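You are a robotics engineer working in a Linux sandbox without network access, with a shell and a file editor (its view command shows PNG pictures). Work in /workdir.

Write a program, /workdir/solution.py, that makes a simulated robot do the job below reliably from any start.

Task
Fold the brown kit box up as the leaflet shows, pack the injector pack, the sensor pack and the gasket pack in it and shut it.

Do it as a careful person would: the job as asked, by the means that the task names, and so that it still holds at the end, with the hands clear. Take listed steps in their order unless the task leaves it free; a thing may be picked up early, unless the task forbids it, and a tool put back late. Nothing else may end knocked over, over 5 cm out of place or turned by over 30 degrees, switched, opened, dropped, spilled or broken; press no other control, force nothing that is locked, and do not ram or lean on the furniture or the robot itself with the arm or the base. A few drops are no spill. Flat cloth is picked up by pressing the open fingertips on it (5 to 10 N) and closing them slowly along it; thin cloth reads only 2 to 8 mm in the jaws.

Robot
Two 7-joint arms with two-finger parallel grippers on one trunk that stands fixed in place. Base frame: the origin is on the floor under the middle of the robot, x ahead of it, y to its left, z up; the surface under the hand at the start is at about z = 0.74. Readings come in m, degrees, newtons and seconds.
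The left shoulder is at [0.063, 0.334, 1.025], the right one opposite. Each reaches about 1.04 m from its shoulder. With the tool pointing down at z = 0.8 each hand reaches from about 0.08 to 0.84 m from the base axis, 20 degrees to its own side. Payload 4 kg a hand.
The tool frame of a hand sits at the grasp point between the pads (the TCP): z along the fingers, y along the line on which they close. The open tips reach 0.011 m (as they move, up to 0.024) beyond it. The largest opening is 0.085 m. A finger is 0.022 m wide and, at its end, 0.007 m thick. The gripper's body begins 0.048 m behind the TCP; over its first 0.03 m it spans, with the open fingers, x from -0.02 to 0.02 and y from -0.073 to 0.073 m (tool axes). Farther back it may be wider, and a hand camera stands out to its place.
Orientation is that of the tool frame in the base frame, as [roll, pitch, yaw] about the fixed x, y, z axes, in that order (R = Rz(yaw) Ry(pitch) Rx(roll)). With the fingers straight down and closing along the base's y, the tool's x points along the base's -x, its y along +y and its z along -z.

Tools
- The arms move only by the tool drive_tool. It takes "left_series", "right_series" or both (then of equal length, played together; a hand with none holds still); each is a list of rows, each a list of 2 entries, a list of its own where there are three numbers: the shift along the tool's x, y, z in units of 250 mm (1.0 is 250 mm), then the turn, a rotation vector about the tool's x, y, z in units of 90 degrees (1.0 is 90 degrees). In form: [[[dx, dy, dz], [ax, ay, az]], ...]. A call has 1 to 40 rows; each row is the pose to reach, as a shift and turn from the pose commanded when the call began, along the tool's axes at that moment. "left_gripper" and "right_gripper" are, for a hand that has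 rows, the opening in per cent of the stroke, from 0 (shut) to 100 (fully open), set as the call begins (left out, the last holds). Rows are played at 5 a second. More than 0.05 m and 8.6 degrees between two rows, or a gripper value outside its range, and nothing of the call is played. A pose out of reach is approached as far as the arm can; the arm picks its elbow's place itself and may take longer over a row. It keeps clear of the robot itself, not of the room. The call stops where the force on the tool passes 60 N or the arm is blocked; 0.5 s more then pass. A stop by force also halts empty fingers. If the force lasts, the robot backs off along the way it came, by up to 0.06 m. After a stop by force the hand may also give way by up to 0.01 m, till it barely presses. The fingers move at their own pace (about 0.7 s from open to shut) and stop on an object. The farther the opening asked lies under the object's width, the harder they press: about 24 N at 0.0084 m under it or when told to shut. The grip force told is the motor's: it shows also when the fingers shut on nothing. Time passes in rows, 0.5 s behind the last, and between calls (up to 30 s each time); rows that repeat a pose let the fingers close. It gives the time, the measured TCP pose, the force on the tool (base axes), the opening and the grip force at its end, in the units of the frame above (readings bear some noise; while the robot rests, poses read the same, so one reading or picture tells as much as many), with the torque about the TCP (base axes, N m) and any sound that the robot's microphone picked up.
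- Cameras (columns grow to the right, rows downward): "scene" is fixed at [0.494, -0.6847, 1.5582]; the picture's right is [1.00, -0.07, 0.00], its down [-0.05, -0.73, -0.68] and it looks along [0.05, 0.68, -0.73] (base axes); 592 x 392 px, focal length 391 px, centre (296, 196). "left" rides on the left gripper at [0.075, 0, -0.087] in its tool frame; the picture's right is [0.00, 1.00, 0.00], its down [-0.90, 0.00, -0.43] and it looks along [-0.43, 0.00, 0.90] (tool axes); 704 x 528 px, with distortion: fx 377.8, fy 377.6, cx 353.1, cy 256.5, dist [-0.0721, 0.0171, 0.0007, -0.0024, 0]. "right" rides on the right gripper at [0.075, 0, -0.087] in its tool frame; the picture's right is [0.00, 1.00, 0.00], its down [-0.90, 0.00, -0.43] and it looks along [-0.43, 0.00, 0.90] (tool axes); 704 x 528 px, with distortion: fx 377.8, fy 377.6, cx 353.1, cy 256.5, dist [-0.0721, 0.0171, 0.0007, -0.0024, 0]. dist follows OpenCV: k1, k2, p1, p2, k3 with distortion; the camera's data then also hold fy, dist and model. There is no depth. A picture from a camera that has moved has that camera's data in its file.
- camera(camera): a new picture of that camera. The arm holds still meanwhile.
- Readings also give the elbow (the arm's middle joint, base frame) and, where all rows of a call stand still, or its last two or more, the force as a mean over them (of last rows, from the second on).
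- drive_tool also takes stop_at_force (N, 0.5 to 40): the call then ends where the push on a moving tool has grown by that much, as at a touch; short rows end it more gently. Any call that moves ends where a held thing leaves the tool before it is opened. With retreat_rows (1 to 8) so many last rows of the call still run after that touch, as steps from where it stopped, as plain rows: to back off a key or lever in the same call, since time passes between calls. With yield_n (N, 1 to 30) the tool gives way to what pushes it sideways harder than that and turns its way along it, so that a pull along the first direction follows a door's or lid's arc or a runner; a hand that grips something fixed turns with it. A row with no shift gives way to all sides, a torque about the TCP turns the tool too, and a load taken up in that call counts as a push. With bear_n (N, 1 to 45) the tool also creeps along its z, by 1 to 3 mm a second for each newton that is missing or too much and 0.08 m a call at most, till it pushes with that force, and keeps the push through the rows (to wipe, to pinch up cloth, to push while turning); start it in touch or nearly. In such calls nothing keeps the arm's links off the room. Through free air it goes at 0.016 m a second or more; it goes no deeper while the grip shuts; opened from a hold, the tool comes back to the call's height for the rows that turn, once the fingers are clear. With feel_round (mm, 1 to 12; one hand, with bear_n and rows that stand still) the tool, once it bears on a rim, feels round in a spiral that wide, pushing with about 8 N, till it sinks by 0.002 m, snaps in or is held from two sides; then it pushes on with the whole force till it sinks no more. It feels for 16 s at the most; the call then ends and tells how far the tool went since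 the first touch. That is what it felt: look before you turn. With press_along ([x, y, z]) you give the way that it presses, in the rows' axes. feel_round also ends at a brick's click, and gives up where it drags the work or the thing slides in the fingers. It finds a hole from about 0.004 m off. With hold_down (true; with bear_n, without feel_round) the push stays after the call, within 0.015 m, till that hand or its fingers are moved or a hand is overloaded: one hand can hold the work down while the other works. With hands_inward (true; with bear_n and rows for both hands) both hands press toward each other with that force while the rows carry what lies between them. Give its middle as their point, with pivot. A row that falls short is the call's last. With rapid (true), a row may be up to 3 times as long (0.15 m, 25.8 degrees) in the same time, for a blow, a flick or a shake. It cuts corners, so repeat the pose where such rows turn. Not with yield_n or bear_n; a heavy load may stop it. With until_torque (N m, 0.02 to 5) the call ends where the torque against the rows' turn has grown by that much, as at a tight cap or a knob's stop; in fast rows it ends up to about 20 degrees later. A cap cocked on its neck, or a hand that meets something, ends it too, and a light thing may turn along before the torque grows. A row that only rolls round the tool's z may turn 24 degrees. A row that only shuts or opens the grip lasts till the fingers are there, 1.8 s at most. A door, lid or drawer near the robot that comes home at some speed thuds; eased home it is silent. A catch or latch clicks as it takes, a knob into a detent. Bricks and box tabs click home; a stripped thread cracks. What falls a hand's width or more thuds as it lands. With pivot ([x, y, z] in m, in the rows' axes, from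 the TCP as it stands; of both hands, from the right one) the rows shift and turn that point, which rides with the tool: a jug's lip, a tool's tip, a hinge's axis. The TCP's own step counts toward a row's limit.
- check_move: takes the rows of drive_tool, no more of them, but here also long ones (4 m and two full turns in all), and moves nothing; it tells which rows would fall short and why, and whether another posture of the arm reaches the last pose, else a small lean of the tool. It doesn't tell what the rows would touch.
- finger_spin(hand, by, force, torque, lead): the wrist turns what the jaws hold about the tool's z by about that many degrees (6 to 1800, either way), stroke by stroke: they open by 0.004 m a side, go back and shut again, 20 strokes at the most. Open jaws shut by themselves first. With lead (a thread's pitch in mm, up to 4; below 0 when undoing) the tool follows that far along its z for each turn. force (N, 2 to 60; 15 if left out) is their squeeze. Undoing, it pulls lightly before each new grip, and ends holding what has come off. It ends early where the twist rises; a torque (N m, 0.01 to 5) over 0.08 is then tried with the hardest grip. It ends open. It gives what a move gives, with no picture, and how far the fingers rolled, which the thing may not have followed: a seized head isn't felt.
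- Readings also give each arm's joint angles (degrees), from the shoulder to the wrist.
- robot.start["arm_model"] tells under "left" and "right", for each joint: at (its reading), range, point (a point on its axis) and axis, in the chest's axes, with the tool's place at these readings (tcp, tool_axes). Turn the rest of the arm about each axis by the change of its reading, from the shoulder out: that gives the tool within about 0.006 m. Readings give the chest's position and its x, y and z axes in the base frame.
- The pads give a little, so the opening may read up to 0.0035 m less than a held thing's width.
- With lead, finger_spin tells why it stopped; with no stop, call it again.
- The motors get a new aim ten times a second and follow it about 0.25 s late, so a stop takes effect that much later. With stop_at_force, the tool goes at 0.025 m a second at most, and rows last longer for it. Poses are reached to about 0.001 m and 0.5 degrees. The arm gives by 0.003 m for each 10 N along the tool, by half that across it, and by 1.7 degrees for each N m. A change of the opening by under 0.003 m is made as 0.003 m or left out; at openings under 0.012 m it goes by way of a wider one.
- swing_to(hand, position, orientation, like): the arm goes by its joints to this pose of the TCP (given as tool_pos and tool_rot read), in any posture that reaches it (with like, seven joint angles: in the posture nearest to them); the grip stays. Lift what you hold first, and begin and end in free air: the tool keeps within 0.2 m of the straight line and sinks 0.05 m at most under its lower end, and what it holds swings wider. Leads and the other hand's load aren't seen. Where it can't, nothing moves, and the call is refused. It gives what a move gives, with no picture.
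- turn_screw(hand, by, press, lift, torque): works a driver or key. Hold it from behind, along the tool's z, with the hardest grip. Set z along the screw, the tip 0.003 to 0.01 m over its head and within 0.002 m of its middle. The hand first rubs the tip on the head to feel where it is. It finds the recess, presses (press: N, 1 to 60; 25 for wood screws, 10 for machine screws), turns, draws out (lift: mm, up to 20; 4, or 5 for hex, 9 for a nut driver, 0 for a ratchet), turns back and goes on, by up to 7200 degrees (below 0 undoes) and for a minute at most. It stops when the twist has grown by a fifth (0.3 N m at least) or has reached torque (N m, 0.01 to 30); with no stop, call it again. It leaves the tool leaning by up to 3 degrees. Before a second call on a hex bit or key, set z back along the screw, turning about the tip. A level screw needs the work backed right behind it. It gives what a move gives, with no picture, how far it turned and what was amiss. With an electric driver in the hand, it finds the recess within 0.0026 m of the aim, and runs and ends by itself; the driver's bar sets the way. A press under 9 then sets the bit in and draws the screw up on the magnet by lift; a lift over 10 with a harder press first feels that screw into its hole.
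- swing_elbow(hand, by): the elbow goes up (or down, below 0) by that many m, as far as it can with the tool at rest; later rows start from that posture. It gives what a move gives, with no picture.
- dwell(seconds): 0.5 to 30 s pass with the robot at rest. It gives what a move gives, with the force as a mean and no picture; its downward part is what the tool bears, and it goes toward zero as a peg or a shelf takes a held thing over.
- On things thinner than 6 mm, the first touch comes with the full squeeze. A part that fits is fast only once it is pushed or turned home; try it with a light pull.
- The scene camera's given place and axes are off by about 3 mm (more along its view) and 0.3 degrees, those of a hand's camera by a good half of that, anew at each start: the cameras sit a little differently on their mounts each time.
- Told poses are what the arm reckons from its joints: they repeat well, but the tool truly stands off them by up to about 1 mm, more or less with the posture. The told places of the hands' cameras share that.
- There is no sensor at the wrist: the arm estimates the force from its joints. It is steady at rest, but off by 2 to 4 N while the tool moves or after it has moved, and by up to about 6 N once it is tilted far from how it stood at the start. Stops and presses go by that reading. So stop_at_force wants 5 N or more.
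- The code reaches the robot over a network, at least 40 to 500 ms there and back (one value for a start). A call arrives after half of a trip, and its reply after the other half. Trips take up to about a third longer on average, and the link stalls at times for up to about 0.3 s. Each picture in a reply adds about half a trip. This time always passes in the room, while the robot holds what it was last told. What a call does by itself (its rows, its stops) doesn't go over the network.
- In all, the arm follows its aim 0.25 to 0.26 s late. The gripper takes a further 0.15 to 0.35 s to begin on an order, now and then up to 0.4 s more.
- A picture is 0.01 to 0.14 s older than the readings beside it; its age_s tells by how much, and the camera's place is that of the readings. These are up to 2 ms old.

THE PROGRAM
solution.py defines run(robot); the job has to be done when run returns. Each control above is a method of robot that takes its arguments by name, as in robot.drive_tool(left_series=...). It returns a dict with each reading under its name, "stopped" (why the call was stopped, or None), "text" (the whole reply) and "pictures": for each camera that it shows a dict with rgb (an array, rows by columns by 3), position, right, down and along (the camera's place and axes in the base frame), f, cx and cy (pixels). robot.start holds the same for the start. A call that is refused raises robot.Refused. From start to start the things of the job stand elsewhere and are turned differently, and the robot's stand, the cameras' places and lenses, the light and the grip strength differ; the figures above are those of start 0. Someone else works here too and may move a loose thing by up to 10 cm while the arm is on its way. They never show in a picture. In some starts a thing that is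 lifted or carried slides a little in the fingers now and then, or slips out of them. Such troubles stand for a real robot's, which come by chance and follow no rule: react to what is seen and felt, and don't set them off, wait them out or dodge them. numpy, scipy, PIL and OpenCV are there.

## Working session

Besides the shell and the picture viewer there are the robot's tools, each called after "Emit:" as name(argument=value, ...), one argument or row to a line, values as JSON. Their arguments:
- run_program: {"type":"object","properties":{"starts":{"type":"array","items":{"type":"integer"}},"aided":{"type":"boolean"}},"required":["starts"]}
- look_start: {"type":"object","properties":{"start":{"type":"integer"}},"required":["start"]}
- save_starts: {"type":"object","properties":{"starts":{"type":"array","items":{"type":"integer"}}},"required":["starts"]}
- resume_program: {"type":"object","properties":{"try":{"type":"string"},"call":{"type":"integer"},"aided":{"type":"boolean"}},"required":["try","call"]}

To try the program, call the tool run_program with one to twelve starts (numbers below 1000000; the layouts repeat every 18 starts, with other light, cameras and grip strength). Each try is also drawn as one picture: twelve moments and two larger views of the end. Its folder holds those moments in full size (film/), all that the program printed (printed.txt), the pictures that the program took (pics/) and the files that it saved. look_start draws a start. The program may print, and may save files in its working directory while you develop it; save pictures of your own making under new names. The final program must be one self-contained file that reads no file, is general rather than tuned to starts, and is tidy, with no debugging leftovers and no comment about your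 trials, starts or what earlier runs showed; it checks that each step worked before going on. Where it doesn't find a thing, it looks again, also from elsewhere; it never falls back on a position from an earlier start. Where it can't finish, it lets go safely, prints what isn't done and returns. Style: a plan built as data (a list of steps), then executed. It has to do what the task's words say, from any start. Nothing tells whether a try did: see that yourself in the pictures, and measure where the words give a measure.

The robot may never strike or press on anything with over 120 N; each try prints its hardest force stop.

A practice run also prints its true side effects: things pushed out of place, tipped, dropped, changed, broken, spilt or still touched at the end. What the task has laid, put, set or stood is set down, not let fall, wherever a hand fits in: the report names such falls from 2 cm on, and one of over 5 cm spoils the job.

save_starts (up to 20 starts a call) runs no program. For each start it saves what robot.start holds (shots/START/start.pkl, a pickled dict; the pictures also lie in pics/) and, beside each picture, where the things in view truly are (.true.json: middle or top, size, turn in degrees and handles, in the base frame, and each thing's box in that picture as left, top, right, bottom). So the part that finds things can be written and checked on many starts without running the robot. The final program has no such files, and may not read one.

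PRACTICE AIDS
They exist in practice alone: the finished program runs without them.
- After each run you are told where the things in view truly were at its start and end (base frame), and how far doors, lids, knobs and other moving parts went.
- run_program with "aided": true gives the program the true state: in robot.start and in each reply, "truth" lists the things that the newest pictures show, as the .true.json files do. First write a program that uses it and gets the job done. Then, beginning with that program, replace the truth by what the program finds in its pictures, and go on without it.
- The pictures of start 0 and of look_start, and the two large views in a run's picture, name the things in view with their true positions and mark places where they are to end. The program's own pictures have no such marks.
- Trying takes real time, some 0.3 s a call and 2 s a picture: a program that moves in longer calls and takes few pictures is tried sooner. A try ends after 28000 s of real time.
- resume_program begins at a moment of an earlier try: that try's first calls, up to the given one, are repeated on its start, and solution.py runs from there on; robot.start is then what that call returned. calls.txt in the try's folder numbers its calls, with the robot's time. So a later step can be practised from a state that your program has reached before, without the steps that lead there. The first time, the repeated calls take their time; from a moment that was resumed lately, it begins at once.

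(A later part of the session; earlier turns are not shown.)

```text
truly, at the start (base frame, m): brown kit box middle [0.584, 0.078, 0.741], turned 174.0 degrees; injector pack middle [0.758, 0.408, 0.753], turned 119.0 degrees; brown kit box inside top [0.584, 0.076, 0.743], turned 174.0 degrees; sensor pack middle [0.477, 0.366, 0.753], turned 114.0 degrees; gasket pack middle [0.516, -0.369, 0.75], turned 131.0 degrees; brown kit box right front ear middle [0.469, 0.203, 0.741], turned to -0.0 degrees (shut 90.0, open 0.0); brown kit box inner wall middle [0.603, 0.249, 0.741], turned to -0.0 degrees (shut 90.0, open 0.0); brown kit box wall top middle [0.6, 0.22, 0.741], turned to -0.0 degrees (shut 90.0, open 0.0); brown kit box front wall middle [0.596, 0.19, 0.741], turned to -0.0 degrees (shut 90.0, open 0.0); brown kit box right back ear middle [0.445, -0.021, 0.741], turned to 0.0 degrees (shut 90.0, open 0.0); brown kit box right lid wing middle [0.444, -0.133, 0.741], turned to 0.0 degrees (shut 90.0, open 0.0); brown kit box right side middle [0.457, 0.091, 0.741], turned to 0.0 degrees (shut 90.0, open 0.0); brown kit box back wall middle [0.572, -0.035, 0.741], turned to -0.0 degrees (shut 90.0, open 0.0); brown kit box lid middle [0.561, -0.142, 0.741], turned to 0.0 degrees (shut 90.0, open 0.0); brown kit box lid flap middle [0.55, -0.245, 0.741], turned to 0.0 degrees (shut 90.0, open 0.0); brown kit box left front ear middle [0.724, 0.176, 0.741], turned to -0.0 degrees (shut 90.0, open 0.0)
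truly, at the end (base frame, m): brown kit box middle [0.481, 0.063, 0.741], turned 180.0 degrees; brown kit box wall top middle [0.482, 0.146, 0.795], turned to 87.2 degrees (shut 90.0, open 0.0); brown kit box back wall middle [0.48, -0.025, 0.768], turned to 87.6 degrees (shut 90.0, open 0.0); brown kit box left back ear middle [0.553, -0.021, 0.768], turned to 89.5 degrees (shut 90.0, open 0.0); brown kit box lid flap middle [0.482, 0.138, 0.772], turned to 87.2 degrees (shut 90.0, open 0.0); brown kit box front wall middle [0.482, 0.15, 0.768], turned to 89.5 degrees (shut 90.0, open 0.0); brown kit box inner wall middle [0.482, 0.143, 0.769], turned to 92.1 degrees (shut 90.0, open 0.0); brown kit box lid middle [0.481, 0.056, 0.794], turned to 92.6 degrees (shut 90.0, open 0.0); brown kit box left front ear middle [0.554, 0.146, 0.768], turned to 89.6 degrees (shut 90.0, open 0.0); brown kit box left lid wing middle [0.576, 0.058, 0.774], turned to 94.7 degrees (shut 90.0, open 0.0); brown kit box left side middle [0.583, 0.062, 0.768], turned to 89.5 degrees (shut 90.0, open 0.0); brown kit box right lid wing middle [0.386, 0.06, 0.774], turned to 94.5 degrees (shut 90.0, open 0.0); brown kit box right side middle [0.379, 0.064, 0.768], turned to 89.9 degrees (shut 90.0, open 0.0); kit box leaflet middle [0.886, 0.104, 0.873], turned -109.0 degrees
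truly, parts that move: brown kit box right front ear turns from 90 (shut) to 0 (open) degrees: -0 at the start, -54.2 to 152.8 on the way, 89.6 at the end; brown kit box inner wall turns from 90 (shut) to 0 (open) degrees: -0 at the start, -0 to 110.1 on the way, 92.1 at the end; brown kit box wall top turns from 90 (shut) to 0 (open) degrees: -0 at the start, -0 to 98.1 on the way, 87.2 at the end; brown kit box front wall turns from 90 (shut) to 0 (open) degrees: -0 at the start, -0 to 90.5 on the way, 89.5 at the end; brown kit box right back ear turns from 90 (shut) to 0 (open) degrees: 0 at the start, -54.1 to 149.8 on the way, 89.5 at the end; brown kit box right lid wing turns from 90 (shut) to 0 (open) degrees: 0 at the start, 0 to 165.2 on the way, 94.5 at the end; brown kit box right side turns from 90 (shut) to 0 (open) degrees: 0 at the start, 0 to 153.6 on the way, 89.9 at the end; brown kit box back wall turns from 90 (shut) to 0 (open) degrees: -0 at the start, -0 to 90.5 on the way, 87.6 at the end
The box is folded, packed and shut.

start 130: the program ran to its end; ended at 687 s after 313 calls; force stops 0; side effects: none; picture: runs/064_start130/film.png
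truly, at the start (base frame, m): brown kit box middle [0.49, 0.054, 0.741], turned -171.0 degrees; injector pack middle [0.664, 0.347, 0.753], turned -114.0 degrees; brown kit box inside top [0.491, 0.052, 0.743], turned -171.0 degrees; sensor pack middle [0.432, 0.339, 0.753], turned -147.0 degrees; gasket pack middle [0.506, -0.424, 0.75], turned -170.0 degrees; brown kit box back wall middle [0.507, -0.058, 0.741], turned to -0.0 degrees (shut 90.0, open 0.0); brown kit box right back ear middle [0.38, -0.077, 0.741], turned to 0.0 degrees (shut 90.0, open 0.0); brown kit box lid middle [0.523, -0.165, 0.741], turned to 0.0 degrees (shut 90.0, open 0.0); brown kit box right lid wing middle [0.407, -0.186, 0.741], turned to 0.0 degrees (shut 90.0, open 0.0); brown kit box right side middle [0.364, 0.035, 0.741], turned to 0.0 degrees (shut 90.0, open 0.0); brown kit box inner wall middle [0.465, 0.224, 0.741], turned to -0.0 degrees (shut 90.0, open 0.0); brown kit box left back ear middle [0.634, -0.039, 0.741], turned to 0.0 degrees (shut 90.0, open 0.0); brown kit box left front ear middle [0.6, 0.184, 0.741], turned to -0.0 degrees (shut 90.0, open 0.0); brown kit box wall top middle [0.469, 0.195, 0.741], turned to -0.0 degrees (shut 90.0, open 0.0); brown kit box left lid wing middle [0.64, -0.151, 0.741], turned to 0.0 degrees (shut 90.0, open 0.0); brown kit box lid flap middle [0.539, -0.268, 0.741], turned to 0.0 degrees (shut 90.0, open 0.0)
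truly, at the end (base frame, m): brown kit box middle [0.434, 0.078, 0.741], turned -180.0 degrees; brown kit box wall top middle [0.434, 0.162, 0.795], turned to 87.9 degrees (shut 90.0, open 0.0); brown kit box back wall middle [0.434, -0.01, 0.768], turned to 87.7 degrees (shut 90.0, open 0.0); brown kit box lid flap middle [0.434, 0.153, 0.771], turned to 86.9 degrees (shut 90.0, open 0.0); brown kit box left back ear middle [0.507, -0.005, 0.768], turned to 89.5 degrees (shut 90.0, open 0.0); brown kit box front wall middle [0.434, 0.165, 0.768], turned to 89.5 degrees (shut 90.0, open 0.0); brown kit box inner wall middle [0.434, 0.158, 0.769], turned to 91.3 degrees (shut 90.0, open 0.0); brown kit box lid middle [0.434, 0.071, 0.794], turned to 92.9 degrees (shut 90.0, open 0.0); brown kit box left front ear middle [0.506, 0.162, 0.768], turned to 89.6 degrees (shut 90.0, open 0.0); brown kit box left lid wing middle [0.529, 0.075, 0.773], turned to 94.7 degrees (shut 90.0, open 0.0); brown kit box left side middle [0.536, 0.079, 0.768], turned to 89.4 degrees (shut 90.0, open 0.0); brown kit box right lid wing middle [0.339, 0.074, 0.773], turned to 96.0 degrees (shut 90.0, open 0.0); brown kit box right side middle [0.333, 0.078, 0.768], turned to 90.0 degrees (shut 90.0, open 0.0); kit box leaflet middle [0.796, -0.03, 0.873], turned -84.0 degrees
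truly, parts that move: brown kit box back wall turns from 90 (shut) to 0 (open) degrees: -0 at the start, -0.1 to 90.5 on the way, 87.7 at the end; brown kit box right back ear turns from 90 (shut) to 0 (open) degrees: 0 at the start, -62.1 to 150.7 on the way, 89.5 at the end; brown kit box lid turns from 90 (shut) to 0 (open) degrees: 0 at the start, -2.2 to 92.9 on the way, 92.9 at the end; brown kit box right lid wing turns from 90 (shut) to 0 (open) degrees: 0 at the start, 0 to 168.6 on the way, 96 at the end; brown kit box right side turns from 90 (shut) to 0 (open) degrees: 0 at the start, 0 to 155.9 on the way, 90 at the end; brown kit box inner wall turns from 90 (shut) to 0 (open) degrees: -0 at the start, -0 to 105.2 on the way, 91.3 at the end; brown kit box left back ear turns from 90 (shut) to 0 (open) degrees: 0 at the start, -36.6 to 152 on the way, 89.5 at the end; brown kit box left front ear turns from 90 (shut) to 0 (open) degrees: -0 at the start, -36.7 to 152.3 on the way, 89.6 at the end
pack the gasket pack: stopped in row 16 (right hand): the held thing left the tool; the commanded pose is now the measured one
pack the gasket pack: stopped in row 19 (right hand): the held thing left the tool; the commanded pose is now the measured one
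The box is folded, packed and shut.
```

```bash
cd /workdir; ls runs | tail -15; ls runs/064_start118; ls runs/064_start118/pics | tail -30; cat runs/064_start118/printed.txt | tail -30
```

```text
062_start114
062_start115
062_start116
063_start112
063_start115
064_start117
064_start118
064_start119
064_start120
064_start121
064_start122
064_start123
064_start124
064_start125
064_start130
calls.txt
film
film.png
pics
printed.txt
solution.py
434_right.json
434_right.png
436_left.json
436_left.png
437_right.json
437_right.png
439_right.json
439_right.png
441_left.json
441_left.png
442_right.json
442_right.png
444_left.json
444_left.png
445_right.json
445_right.png
447_right.json
447_right.png
449_left.json
449_left.png
450_right.json
450_right.png
452_right.json
452_right.png
455_left.json
455_left.png
456_right.json
456_right.png
458_right.json
458_right.png
pack the gasket pack: the gasket pack was not found
pack the gasket pack: the gasket pack was not found
pack the gasket pack: the gasket pack was not found
pack the gasket pack: the gasket pack was not found
pack the gasket pack: the gasket pack was not found
pack the gasket pack: the gasket pack was not found
Stopped (pack the gasket pack). Not done: pack the gasket pack; shut the lid
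```

```bash
cd /workdir; cat dev/vision.py
```

```text
# ---------------------------------------------------------------- the blank

def rectangle(length, half, end=None):
    return [(0, -half), (length, -(end or half)), (length, end or half), (0, half)]


def mirrored(outline, sign):
    return [(x, sign * y) for x, y in outline]


EAR = [(0, 51.5), (39.5, 51.5), (60, 41.5), (60, 3.2), (0, 3.2)]
WING = [(45.8, 56.3), (45.8, 138.3), (0, 157), (0, 7), (9.5, 8.8), (18.5, 13.3), (27.5, 22.3), (36.5, 35.3)]
SIDE_WALL = [(53, -83.5), (53, 83.5), (0, 83.5), (0, -83.5)]

# name: parent, a point of the crease on the parent, the way out from it, the outline, whether its first edge shows flutes.
# The box's x runs to the far side and its y to the front wall.
PANELS = {
    'base': (None, (-101.5, 0), 0, rectangle(203, 86.5), False),
    'far side': ('base', (203, 0), 0, SIDE_WALL, True),
    'near side': ('base', (0, 0), 180, SIDE_WALL, True),
    'far front ear': ('far side', (0, 83.5), 90, mirrored(EAR, -1), True),
    'far back ear': ('far side', (0, -83.5), -90, EAR, True),
    'near front ear': ('near side', (0, -83.5), -90, EAR, True),
    'near back ear': ('near side', (0, 83.5), 90, mirrored(EAR, -1), True),
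    'front wall': ('base', (101.5, 86.5), 90, rectangle(53.1, 103), False),
    'wall top': ('front wall', (53.1, 0), 0, rectangle(6.2, 101), False),
    'inner wall': ('wall top', (6.2, 0), 0, rectangle(52.7, 98.5, 96), False),
    'back wall': ('base', (101.5, -86.5), -90, rectangle(53.2, 103), False),
    'lid': ('back wall', (53.2, 0), 0, rectangle(163.3, 96.5), False),
    'far wing': ('lid', (0, 96.5), 90, mirrored(WING, -1), True),
    'near wing': ('lid', (0, -96.5), -90, WING, True),
    'flap': ('lid', (163.3, 0), 0, rectangle(47, 93, 80), False),
}
HINGES = list(PANELS)[1:]
PLACE = ['x', 'y', 'yaw']


def rocked(angle):
    """A turn about the back wall's crease that lifts the front and lowers the lid."""
    return shift(0, -86.5, CARD / 2) @ turn('x', angle) @ shift(0, 86.5, -CARD / 2)


def panel_frames(state):
    """Where each panel is. A state holds the box's place, each crease's angle and whether the box lies rocked onto its lid."""
    base = flat(*(state[k] for k in PLACE)) @ rocked(state['on lid'] * state['back wall'])
    frames = {None: base @ shift(z=CARD / 2 + state.get('z', 0))}
    for name, (parent, hinge, outward, _, _) in PANELS.items():
        frames[name] = frames[parent] @ shift(*hinge) @ turn('z', outward) @ turn('y', -state.get(name, 0))
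    return frames


def prism(frame, outline, low, high):
    return np.array([(x, y, z, 1) for z in (low, high) for x, y in outline]) @ frame[:3].T


def box_solids(frames):
    return [prism(frames[name], panel[3], -CARD / 2, CARD / 2) for name, panel in PANELS.items()]


# ---------------------------------------------------------------- the packs

# A pack's size, its colour, and its spot in the box.
Pack = namedtuple('Pack', 'size hue saturation chroma spot')
PACKS = {
    'injector pack': Pack((90, 40, 27), (8, 29), 0.68, 0.3, (-22, -49.5)),
    'sensor pack': Pack((65, 48, 26), (110, 170), 0.35, 0.1, (-42, 17)),
    'gasket pack': Pack((75, 52, 20), (41, 65), 0.55, 0.26, (44, 8)),
}

# The shifts and turns that are open to a pack on the table, in the jaws and after a fall.
FLAT, HELD, TUMBLED = ['x', 'y', 'turn'], ['x', 'y', 'z', 'pitch'], ['x', 'y', 'z', 'turn', 'pitch', 'roll']


# ---------------------------------------------------------------- pictures

class View:
    """A picture of a hand's camera, freed of distortion."""
    ZOOM = 2

    def __init__(self, picture, mount=(0, 0, 0)):
        lens = np.array([[picture['f'], 0, picture['cx']], [0, picture.get('fy', picture['f']), picture['cy']], [0, 0, 1]])
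        rgb = cv2.undistort(picture['rgb'], lens, np.array(picture.get('dist', np.zeros(5)), float)).astype(np.float32)
        self.axes = np.array([picture['right'], picture['down'], picture['along']])
        self.eye = np.multiply(picture['position'], 1000) + mount @ self.axes
        self.matrix = lens @ self.axes
        rows, columns = np.indices(rgb.shape[:2])
        across, down = abs(columns - lens[0, 2]) / lens[0, 0], (rows - lens[1, 2]) / lens[1, 1]
        self.clear = (down < 0.115) | (down < 0.5) & (across < 0.29) | (down < 0.3) & (across > 0.62)   # of the open fingers
        rays = np.dstack([columns, rows, np.ones_like(rows)]) @ np.linalg.inv(self.matrix).T
        self.ground = self.eye[:2] + rays[..., :2] * ((TABLE - self.eye[2]) / np.minimum(rays[..., 2:], -0.05))
        red, green, blue = cv2.split(rgb)
        self.hsv = cv2.cvtColor(cv2.GaussianBlur(rgb, (0, 0), 0.8) / 255, cv2.COLOR_RGB2HSV)
        self.warmth = (red - blue) / (red + blue + 20)
        self.shade = np.log(red + green + blue + 30)
        self.table = (abs(self.hsv[..., 0] - 207) < 22) & (self.hsv[..., 1] > 0.22) & (self.hsv[..., 2] > 0.15)
        self.card = (abs(self.hsv[..., 0] - 32) < 12) & (abs(self.hsv[..., 1] - 0.45) < 0.2)

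    def coloured(self, pack):
        hue, saturation, value = cv2.split(self.hsv)
        return (hue > pack.hue[0]) & (hue < pack.hue[1]) & (saturation > pack.saturation) & (value > 0.1)

    def vivid(self, pack):
        """Up to 1 where the colour is as strong as the pack's. Shaded card is orange too, but dull."""
        return np.clip((self.hsv[..., 1] * self.hsv[..., 2] / pack.chroma - 0.7) / 0.3, -0.6, 1)

    def pixels(self, points):
        p = (points - self.eye) @ self.matrix.T
        return p[:, :2] / np.maximum(p[:, 2:], 20)

    def weigh(self, evidence):
        """A finer map of how much each pixel speaks for the thing that is looked for, from -1 to 1."""
        return cv2.resize((np.clip(evidence, -1, 1) * self.clear).astype(np.float32), None, fx=self.ZOOM, fy=self.ZOOM)

    def outline(self, evidence, solids, margin=2):
        """The part of the map round these convex solids, and the mask of what they cover in it."""
        hulls = [cv2.convexHull(np.int32(((self.pixels(s) + 0.5) * self.ZOOM - 0.5) * 16)) for s in solids]
        corners = np.vstack(hulls)[:, 0] // 16
        size = np.array(evidence.shape[::-1])
        low, high = np.clip(corners.min(0) - margin, 0, size - 1), np.clip(corners.max(0) + margin, 1, size)
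        part = evidence[low[1]:high[1], low[0]:high[0]]
        mask = np.zeros(part.shape, np.uint8)
        for hull in hulls:
            cv2.fillConvexPoly(mask, np.int32(hull - low * 16), 1, cv2.LINE_8, 4)
        return part, mask

    def cover(self, evidence, solids):
        part, mask = self.outline(evidence, solids)
        return cv2.mean(part, mask)[0] * cv2.countNonZero(mask) / self.ZOOM ** 2

    def contrast(self, evidence, solids):
        """How well the solids' outline follows a border in the map: 1 at best. Also the outline's length."""
        part, mask = self.outline(evidence, solids, 12)
        near, far = np.ones((5, 5), np.uint8), np.ones((15, 15), np.uint8)
        inside = part[(cv2.erode(mask, near) > cv2.erode(mask, far)) & (part != 0)]
        outside = part[(cv2.dilate(mask, far) > cv2.dilate(mask, near)) & (part != 0)]
        return ((inside > 0).mean() - (outside > 0).mean(), inside.size) if inside.size and outside.size else (0.0, 0)

    def ripple(self, a, b):
        """How strongly the flutes of a cut edge show along the line from a to b."""
        x, y = self.pixels(np.linspace(a, b, int(np.linalg.norm(b - a)))).T.astype(np.float32)[:, None]
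        wave = np.diff(cv2.remap(self.shade, x, y, cv2.INTER_LINEAR, borderMode=cv2.BORDER_REPLICATE)[0])
        return np.minimum(abs(wave), 0.2).sum()

    def bare(self, x, y, radius):
        """Whether nothing but table shows round this place."""
        near = np.linalg.norm(self.ground - [x, y], axis=2) < radius
        whole = near.sum() > 500 and not near[[0, -1]].any() and not near[:, [0, -1]].any()
        return whole and (self.table & self.clear)[near].mean() > 0.97


def climb(score, state, names, steps):
    """Improves the named entries of a state in ever finer steps."""
    moves = [{name: 0.3 if name == 'yaw' else 1} for name in names]
    if 'back wall' in names and 'lid' in names:
        moves.append({'back wall': 1, 'lid': -1})
    best = score(state)
    for step in steps:
        for _ in range(12):
            before = best
            for move in moves:
                for sign in (1, -1):
                    trial = {**state, **{name: state[name] + sign * step * share for name, share in move.items()}}
                    value = score(trial)
                    if value > best + 0.5:
                        best, state = value, trial
                        break
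            if best == before:
                break
    return state


def find_edge(views):
    """How far ahead the blue top of the table begins, or None."""
    bins = np.arange(150, 700, 2.0)
    blue, other = 0, 0
    for view in views:
        x, ahead = view.ground[..., 0], view.clear & (abs(view.ground[..., 1]) < 450)
        blue += np.histogram(x[ahead & view.table], bins)[0]
        other += np.histogram(x[ahead & ~view.table & ~view.card], bins)[0]
    share = np.convolve(blue, np.ones(8), 'valid') / (np.convolve(blue + other, np.ones(8), 'valid') + 50)
    rise = share[8:] - share[:-8]
    return bins[rise.argmax() + 8] - 2 if rise.max() > 0.5 else None


def card_evidence(view, edge):
    """Brown card against the blue table, or against the floor in front of it."""
    on_table = view.ground[..., 0] > edge + 4
    card, table = (np.median(view.warmth[on_table & view.clear & mask]) if (on_table & view.clear & mask).sum() > 300 else usual
                   for mask, usual in ((view.card, 0.23), (view.table, -0.3)))
    ground = np.where(on_table, table, table + 0.75 * (card - table))
    return view.weigh((2 * view.warmth - card - ground) / (card - ground))


def find_box(views, edge, state, scanned=(), refined=()):
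    """Fits the blank to the pictures: its place, and creases that are searched anew or only refined. None if it does not fit."""
    maps = [card_evidence(view, edge) for view in views]
    expected = state['lid']   # from above, the lid's angle and the back wall's are hard to tell apart

    def score(trial):
        if trial['back wall'] + trial['lid'] > 183:
            return -np.inf
        frames = panel_frames(trial)
        solids = box_solids(frames)
        rims = [prism(frames[name], panel[3][:2], 0, 0)[:2] for name, panel in PANELS.items()
                if panel[4] and abs(frames[name][2, 2]) < 0.7]
        return sum(view.cover(evidence, solids) + 12 * sum(view.ripple(*rim) for rim in rims)
                   for view, evidence in zip(views, maps)) - 20 * abs(trial['lid'] - expected)

    if 'lid' not in scanned:
        rests = (0, 1) if 18 < state['back wall'] < 55 else (0,)
        state = max((climb(score, {**state, 'on lid': rest}, PLACE, (48, 24, 12, 6, 3, 1.5)) for rest in rests), key=score)
    for _ in range(2):
        if 'lid' in scanned:
            lids = [{**state, 'on lid': 0, 'back wall': back, 'lid': lid, 'flap': flap} for back in range(0, 91, 9)
                    for lid in range(0, 100, 9) for flap in {state['flap'], min(state['flap'], 54)}]
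            lids += [{**state, 'on lid': 1, 'back wall': back, 'lid': 0} for back in range(20, 55, 5)]
            state = climb(score, max([state] + lids, key=score), PLACE, (48, 24, 12, 6, 3))
        for name in scanned:
            angles = np.arange(-50 if name.endswith('ear') else 0, 126, 2.0)
            state = max([state] + [{**state, name: a} for a in angles], key=score)
        state = climb(score, state, PLACE + [*dict.fromkeys([*scanned, *refined])], (3, 1.5, 0.7, 0.3))
    fits = np.array([view.contrast(evidence, box_solids(panel_frames(state))) for view, evidence in zip(views, maps)])
    state['lid slope'] = state['back wall'] + state['lid']
    state['fit'] = fits[:, 0] @ fits[:, 1] / (fits[:, 1].sum() + 500)
    return state if state['fit'] > 0.6 else None


def block(pack, frame):
    """A pack's corners. Its frame sits in its middle, with x along it."""
    return [np.array([(x, y, z, 2) for x in (-1, 1) for y in (-1, 1) for z in (-1, 1)]) * (*pack.size, 1) / 2 @ frame[:3].T]


def lying(pack, x, y, yaw):
    return flat(x, y, yaw) @ shift(z=pack.size[2] / 2)


def pack_evidence(view, edge, pack):
    """The pack's colour and its pale label against table, card and other packs. Thin streaks of brown are blurred rims."""
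    other = np.any([view.coloured(p) for p in PACKS.values() if p is not pack], axis=0)
    card = cv2.morphologyEx(np.uint8(view.card), cv2.MORPH_OPEN, np.ones((7, 7), np.uint8)) > 0
    label = np.where((view.ground[..., 0] > edge) & (view.hsv[..., 2] > 0.25), 0.8, 0)
    return view.weigh(np.where(view.coloured(pack), view.vivid(pack), np.where(view.table | card | other, -1, label)))


def rests(pack, tumbled):
    """How a pack may lie: flat or, after a fall, also on another, leaning, on its side or on end."""
    length, width, height = pack.size
    others = [{'z': 25}, {'z': (width - height) / 2, 'roll': 90}, {'z': (length - height) / 2, 'pitch': 90}]
    others += [{'z': 14 + abs(pitch) / 4, 'pitch': pitch} for pitch in (-60, -35, 35, 60)]
    return [{**rest, 'turn': angle} for rest in [{}] + others * tumbled for angle in range(0, 180, 45)]


def fit_pack(views, maps, pack, base, guesses, free):
    """Fits a pack's shape by the free shifts and turns from the base frame, from the best of the guesses on.
    Returns the frame, how well it is filled, and its contrast."""

    def frame(s):
        return base @ shift(s['x'], s['y'], s['z']) @ turn('z', s['turn']) @ turn('y', s['pitch']) @ turn('x', s['roll'])

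    def score(s):
        solid = block(pack, frame(s))
        return sum(view.cover(evidence, solid) for view, evidence in zip(views, maps))

    rough = [climb(score, {**dict.fromkeys(TUMBLED, 0.0), **guess}, free, (14, 7)) for guess in guesses]
    rough.sort(key=score, reverse=True)
    best = max((climb(score, state, free, (3, 1.5, 0.7, 0.3)) for state in rough[:len(free) - 2]), key=score)
    solid = block(pack, frame(best))
    area = sum(cv2.contourArea(cv2.convexHull(np.float32(view.pixels(solid[0])))) for view in views)
    return frame(best), score(best) / area, min(view.contrast(evidence, solid)[0] for view, evidence in zip(views, maps))


def find_pack(views, edge, pack, tumbled=False):
    """The frame of a pack on the table or in the box, or None. A patch of its colour tells where to fit its shape."""
    found = []
    for view in views:
        ahead = view.clear & (view.ground[..., 0] > edge - 40) & (abs(view.ground[..., 1]) < 710)
        _, labels = cv2.connectedComponents(np.uint8(view.coloured(pack) & (view.vivid(pack) == 1) & ahead))
        sizes, evidence = np.bincount(labels[labels > 0], minlength=1), pack_evidence(view, edge, pack)
        for seed in [seed for seed in np.argsort(-sizes)[:3] if sizes[seed] > 25]:
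            spot = view.ground[labels == seed].mean(0)
            spot += (view.eye[:2] - spot) * pack.size[2] / (view.eye[2] - TABLE)
            frame, fill, contrast = fit_pack([view], [evidence], pack, lying(pack, *spot, 0), rests(pack, tumbled), FLAT)
            if frame[0, 3] > edge and contrast > 0.2 and fill > 0.5:
                found.append((fill, frame))
    return max(found, key=lambda f: f[0])[1] if found else None


def find_tumbled(views, edge, pack, rough):
    """The frame of a pack that may lie in any way, from close pictures. One that nearly rests on a face is taken to do so."""
    base, maps = lying(pack, *rough[:2, 3], 0), [pack_evidence(view, edge, pack) for view in views]
    frame = fit_pack(views, maps, pack, base, rests(pack, True), TUMBLED)[0]
    up = abs(frame[2, :3]).argmax()
    if abs(frame[2, up]) > cos(20) and frame[2, 3] < TABLE + pack.size[up] / 2 + 10:
        rest = {**({'pitch': 90}, {'roll': 90}, {})[up], 'z': (pack.size[up] - pack.size[2]) / 2}
        frame = fit_pack(views, maps, pack, base, [{**rest, 'turn': angle} for angle in range(0, 180, 45)], FLAT)[0]
    return frame


def find_held(view, pack, expected):
    """The frame of a pack between the jaws, which may have slid or tipped there. Lit fingers are as pale as
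    its label, so only the outline of the largest patch of its colour counts."""
    _, labels = cv2.connectedComponents(np.uint8(view.coloured(pack) & (view.vivid(pack) > 0)))
    patch = np.uint8(labels == np.bincount(labels[labels > 0], minlength=1).argmax())
    cv2.fillConvexPoly(patch, cv2.convexHull(cv2.findNonZero(patch)), 1)
    return fit_pack([view], [view.weigh(patch * 2.0 - 1)], pack, expected, [{'x': x} for x in (0, -20, 20, -40, 40)], HELD)[0]
```

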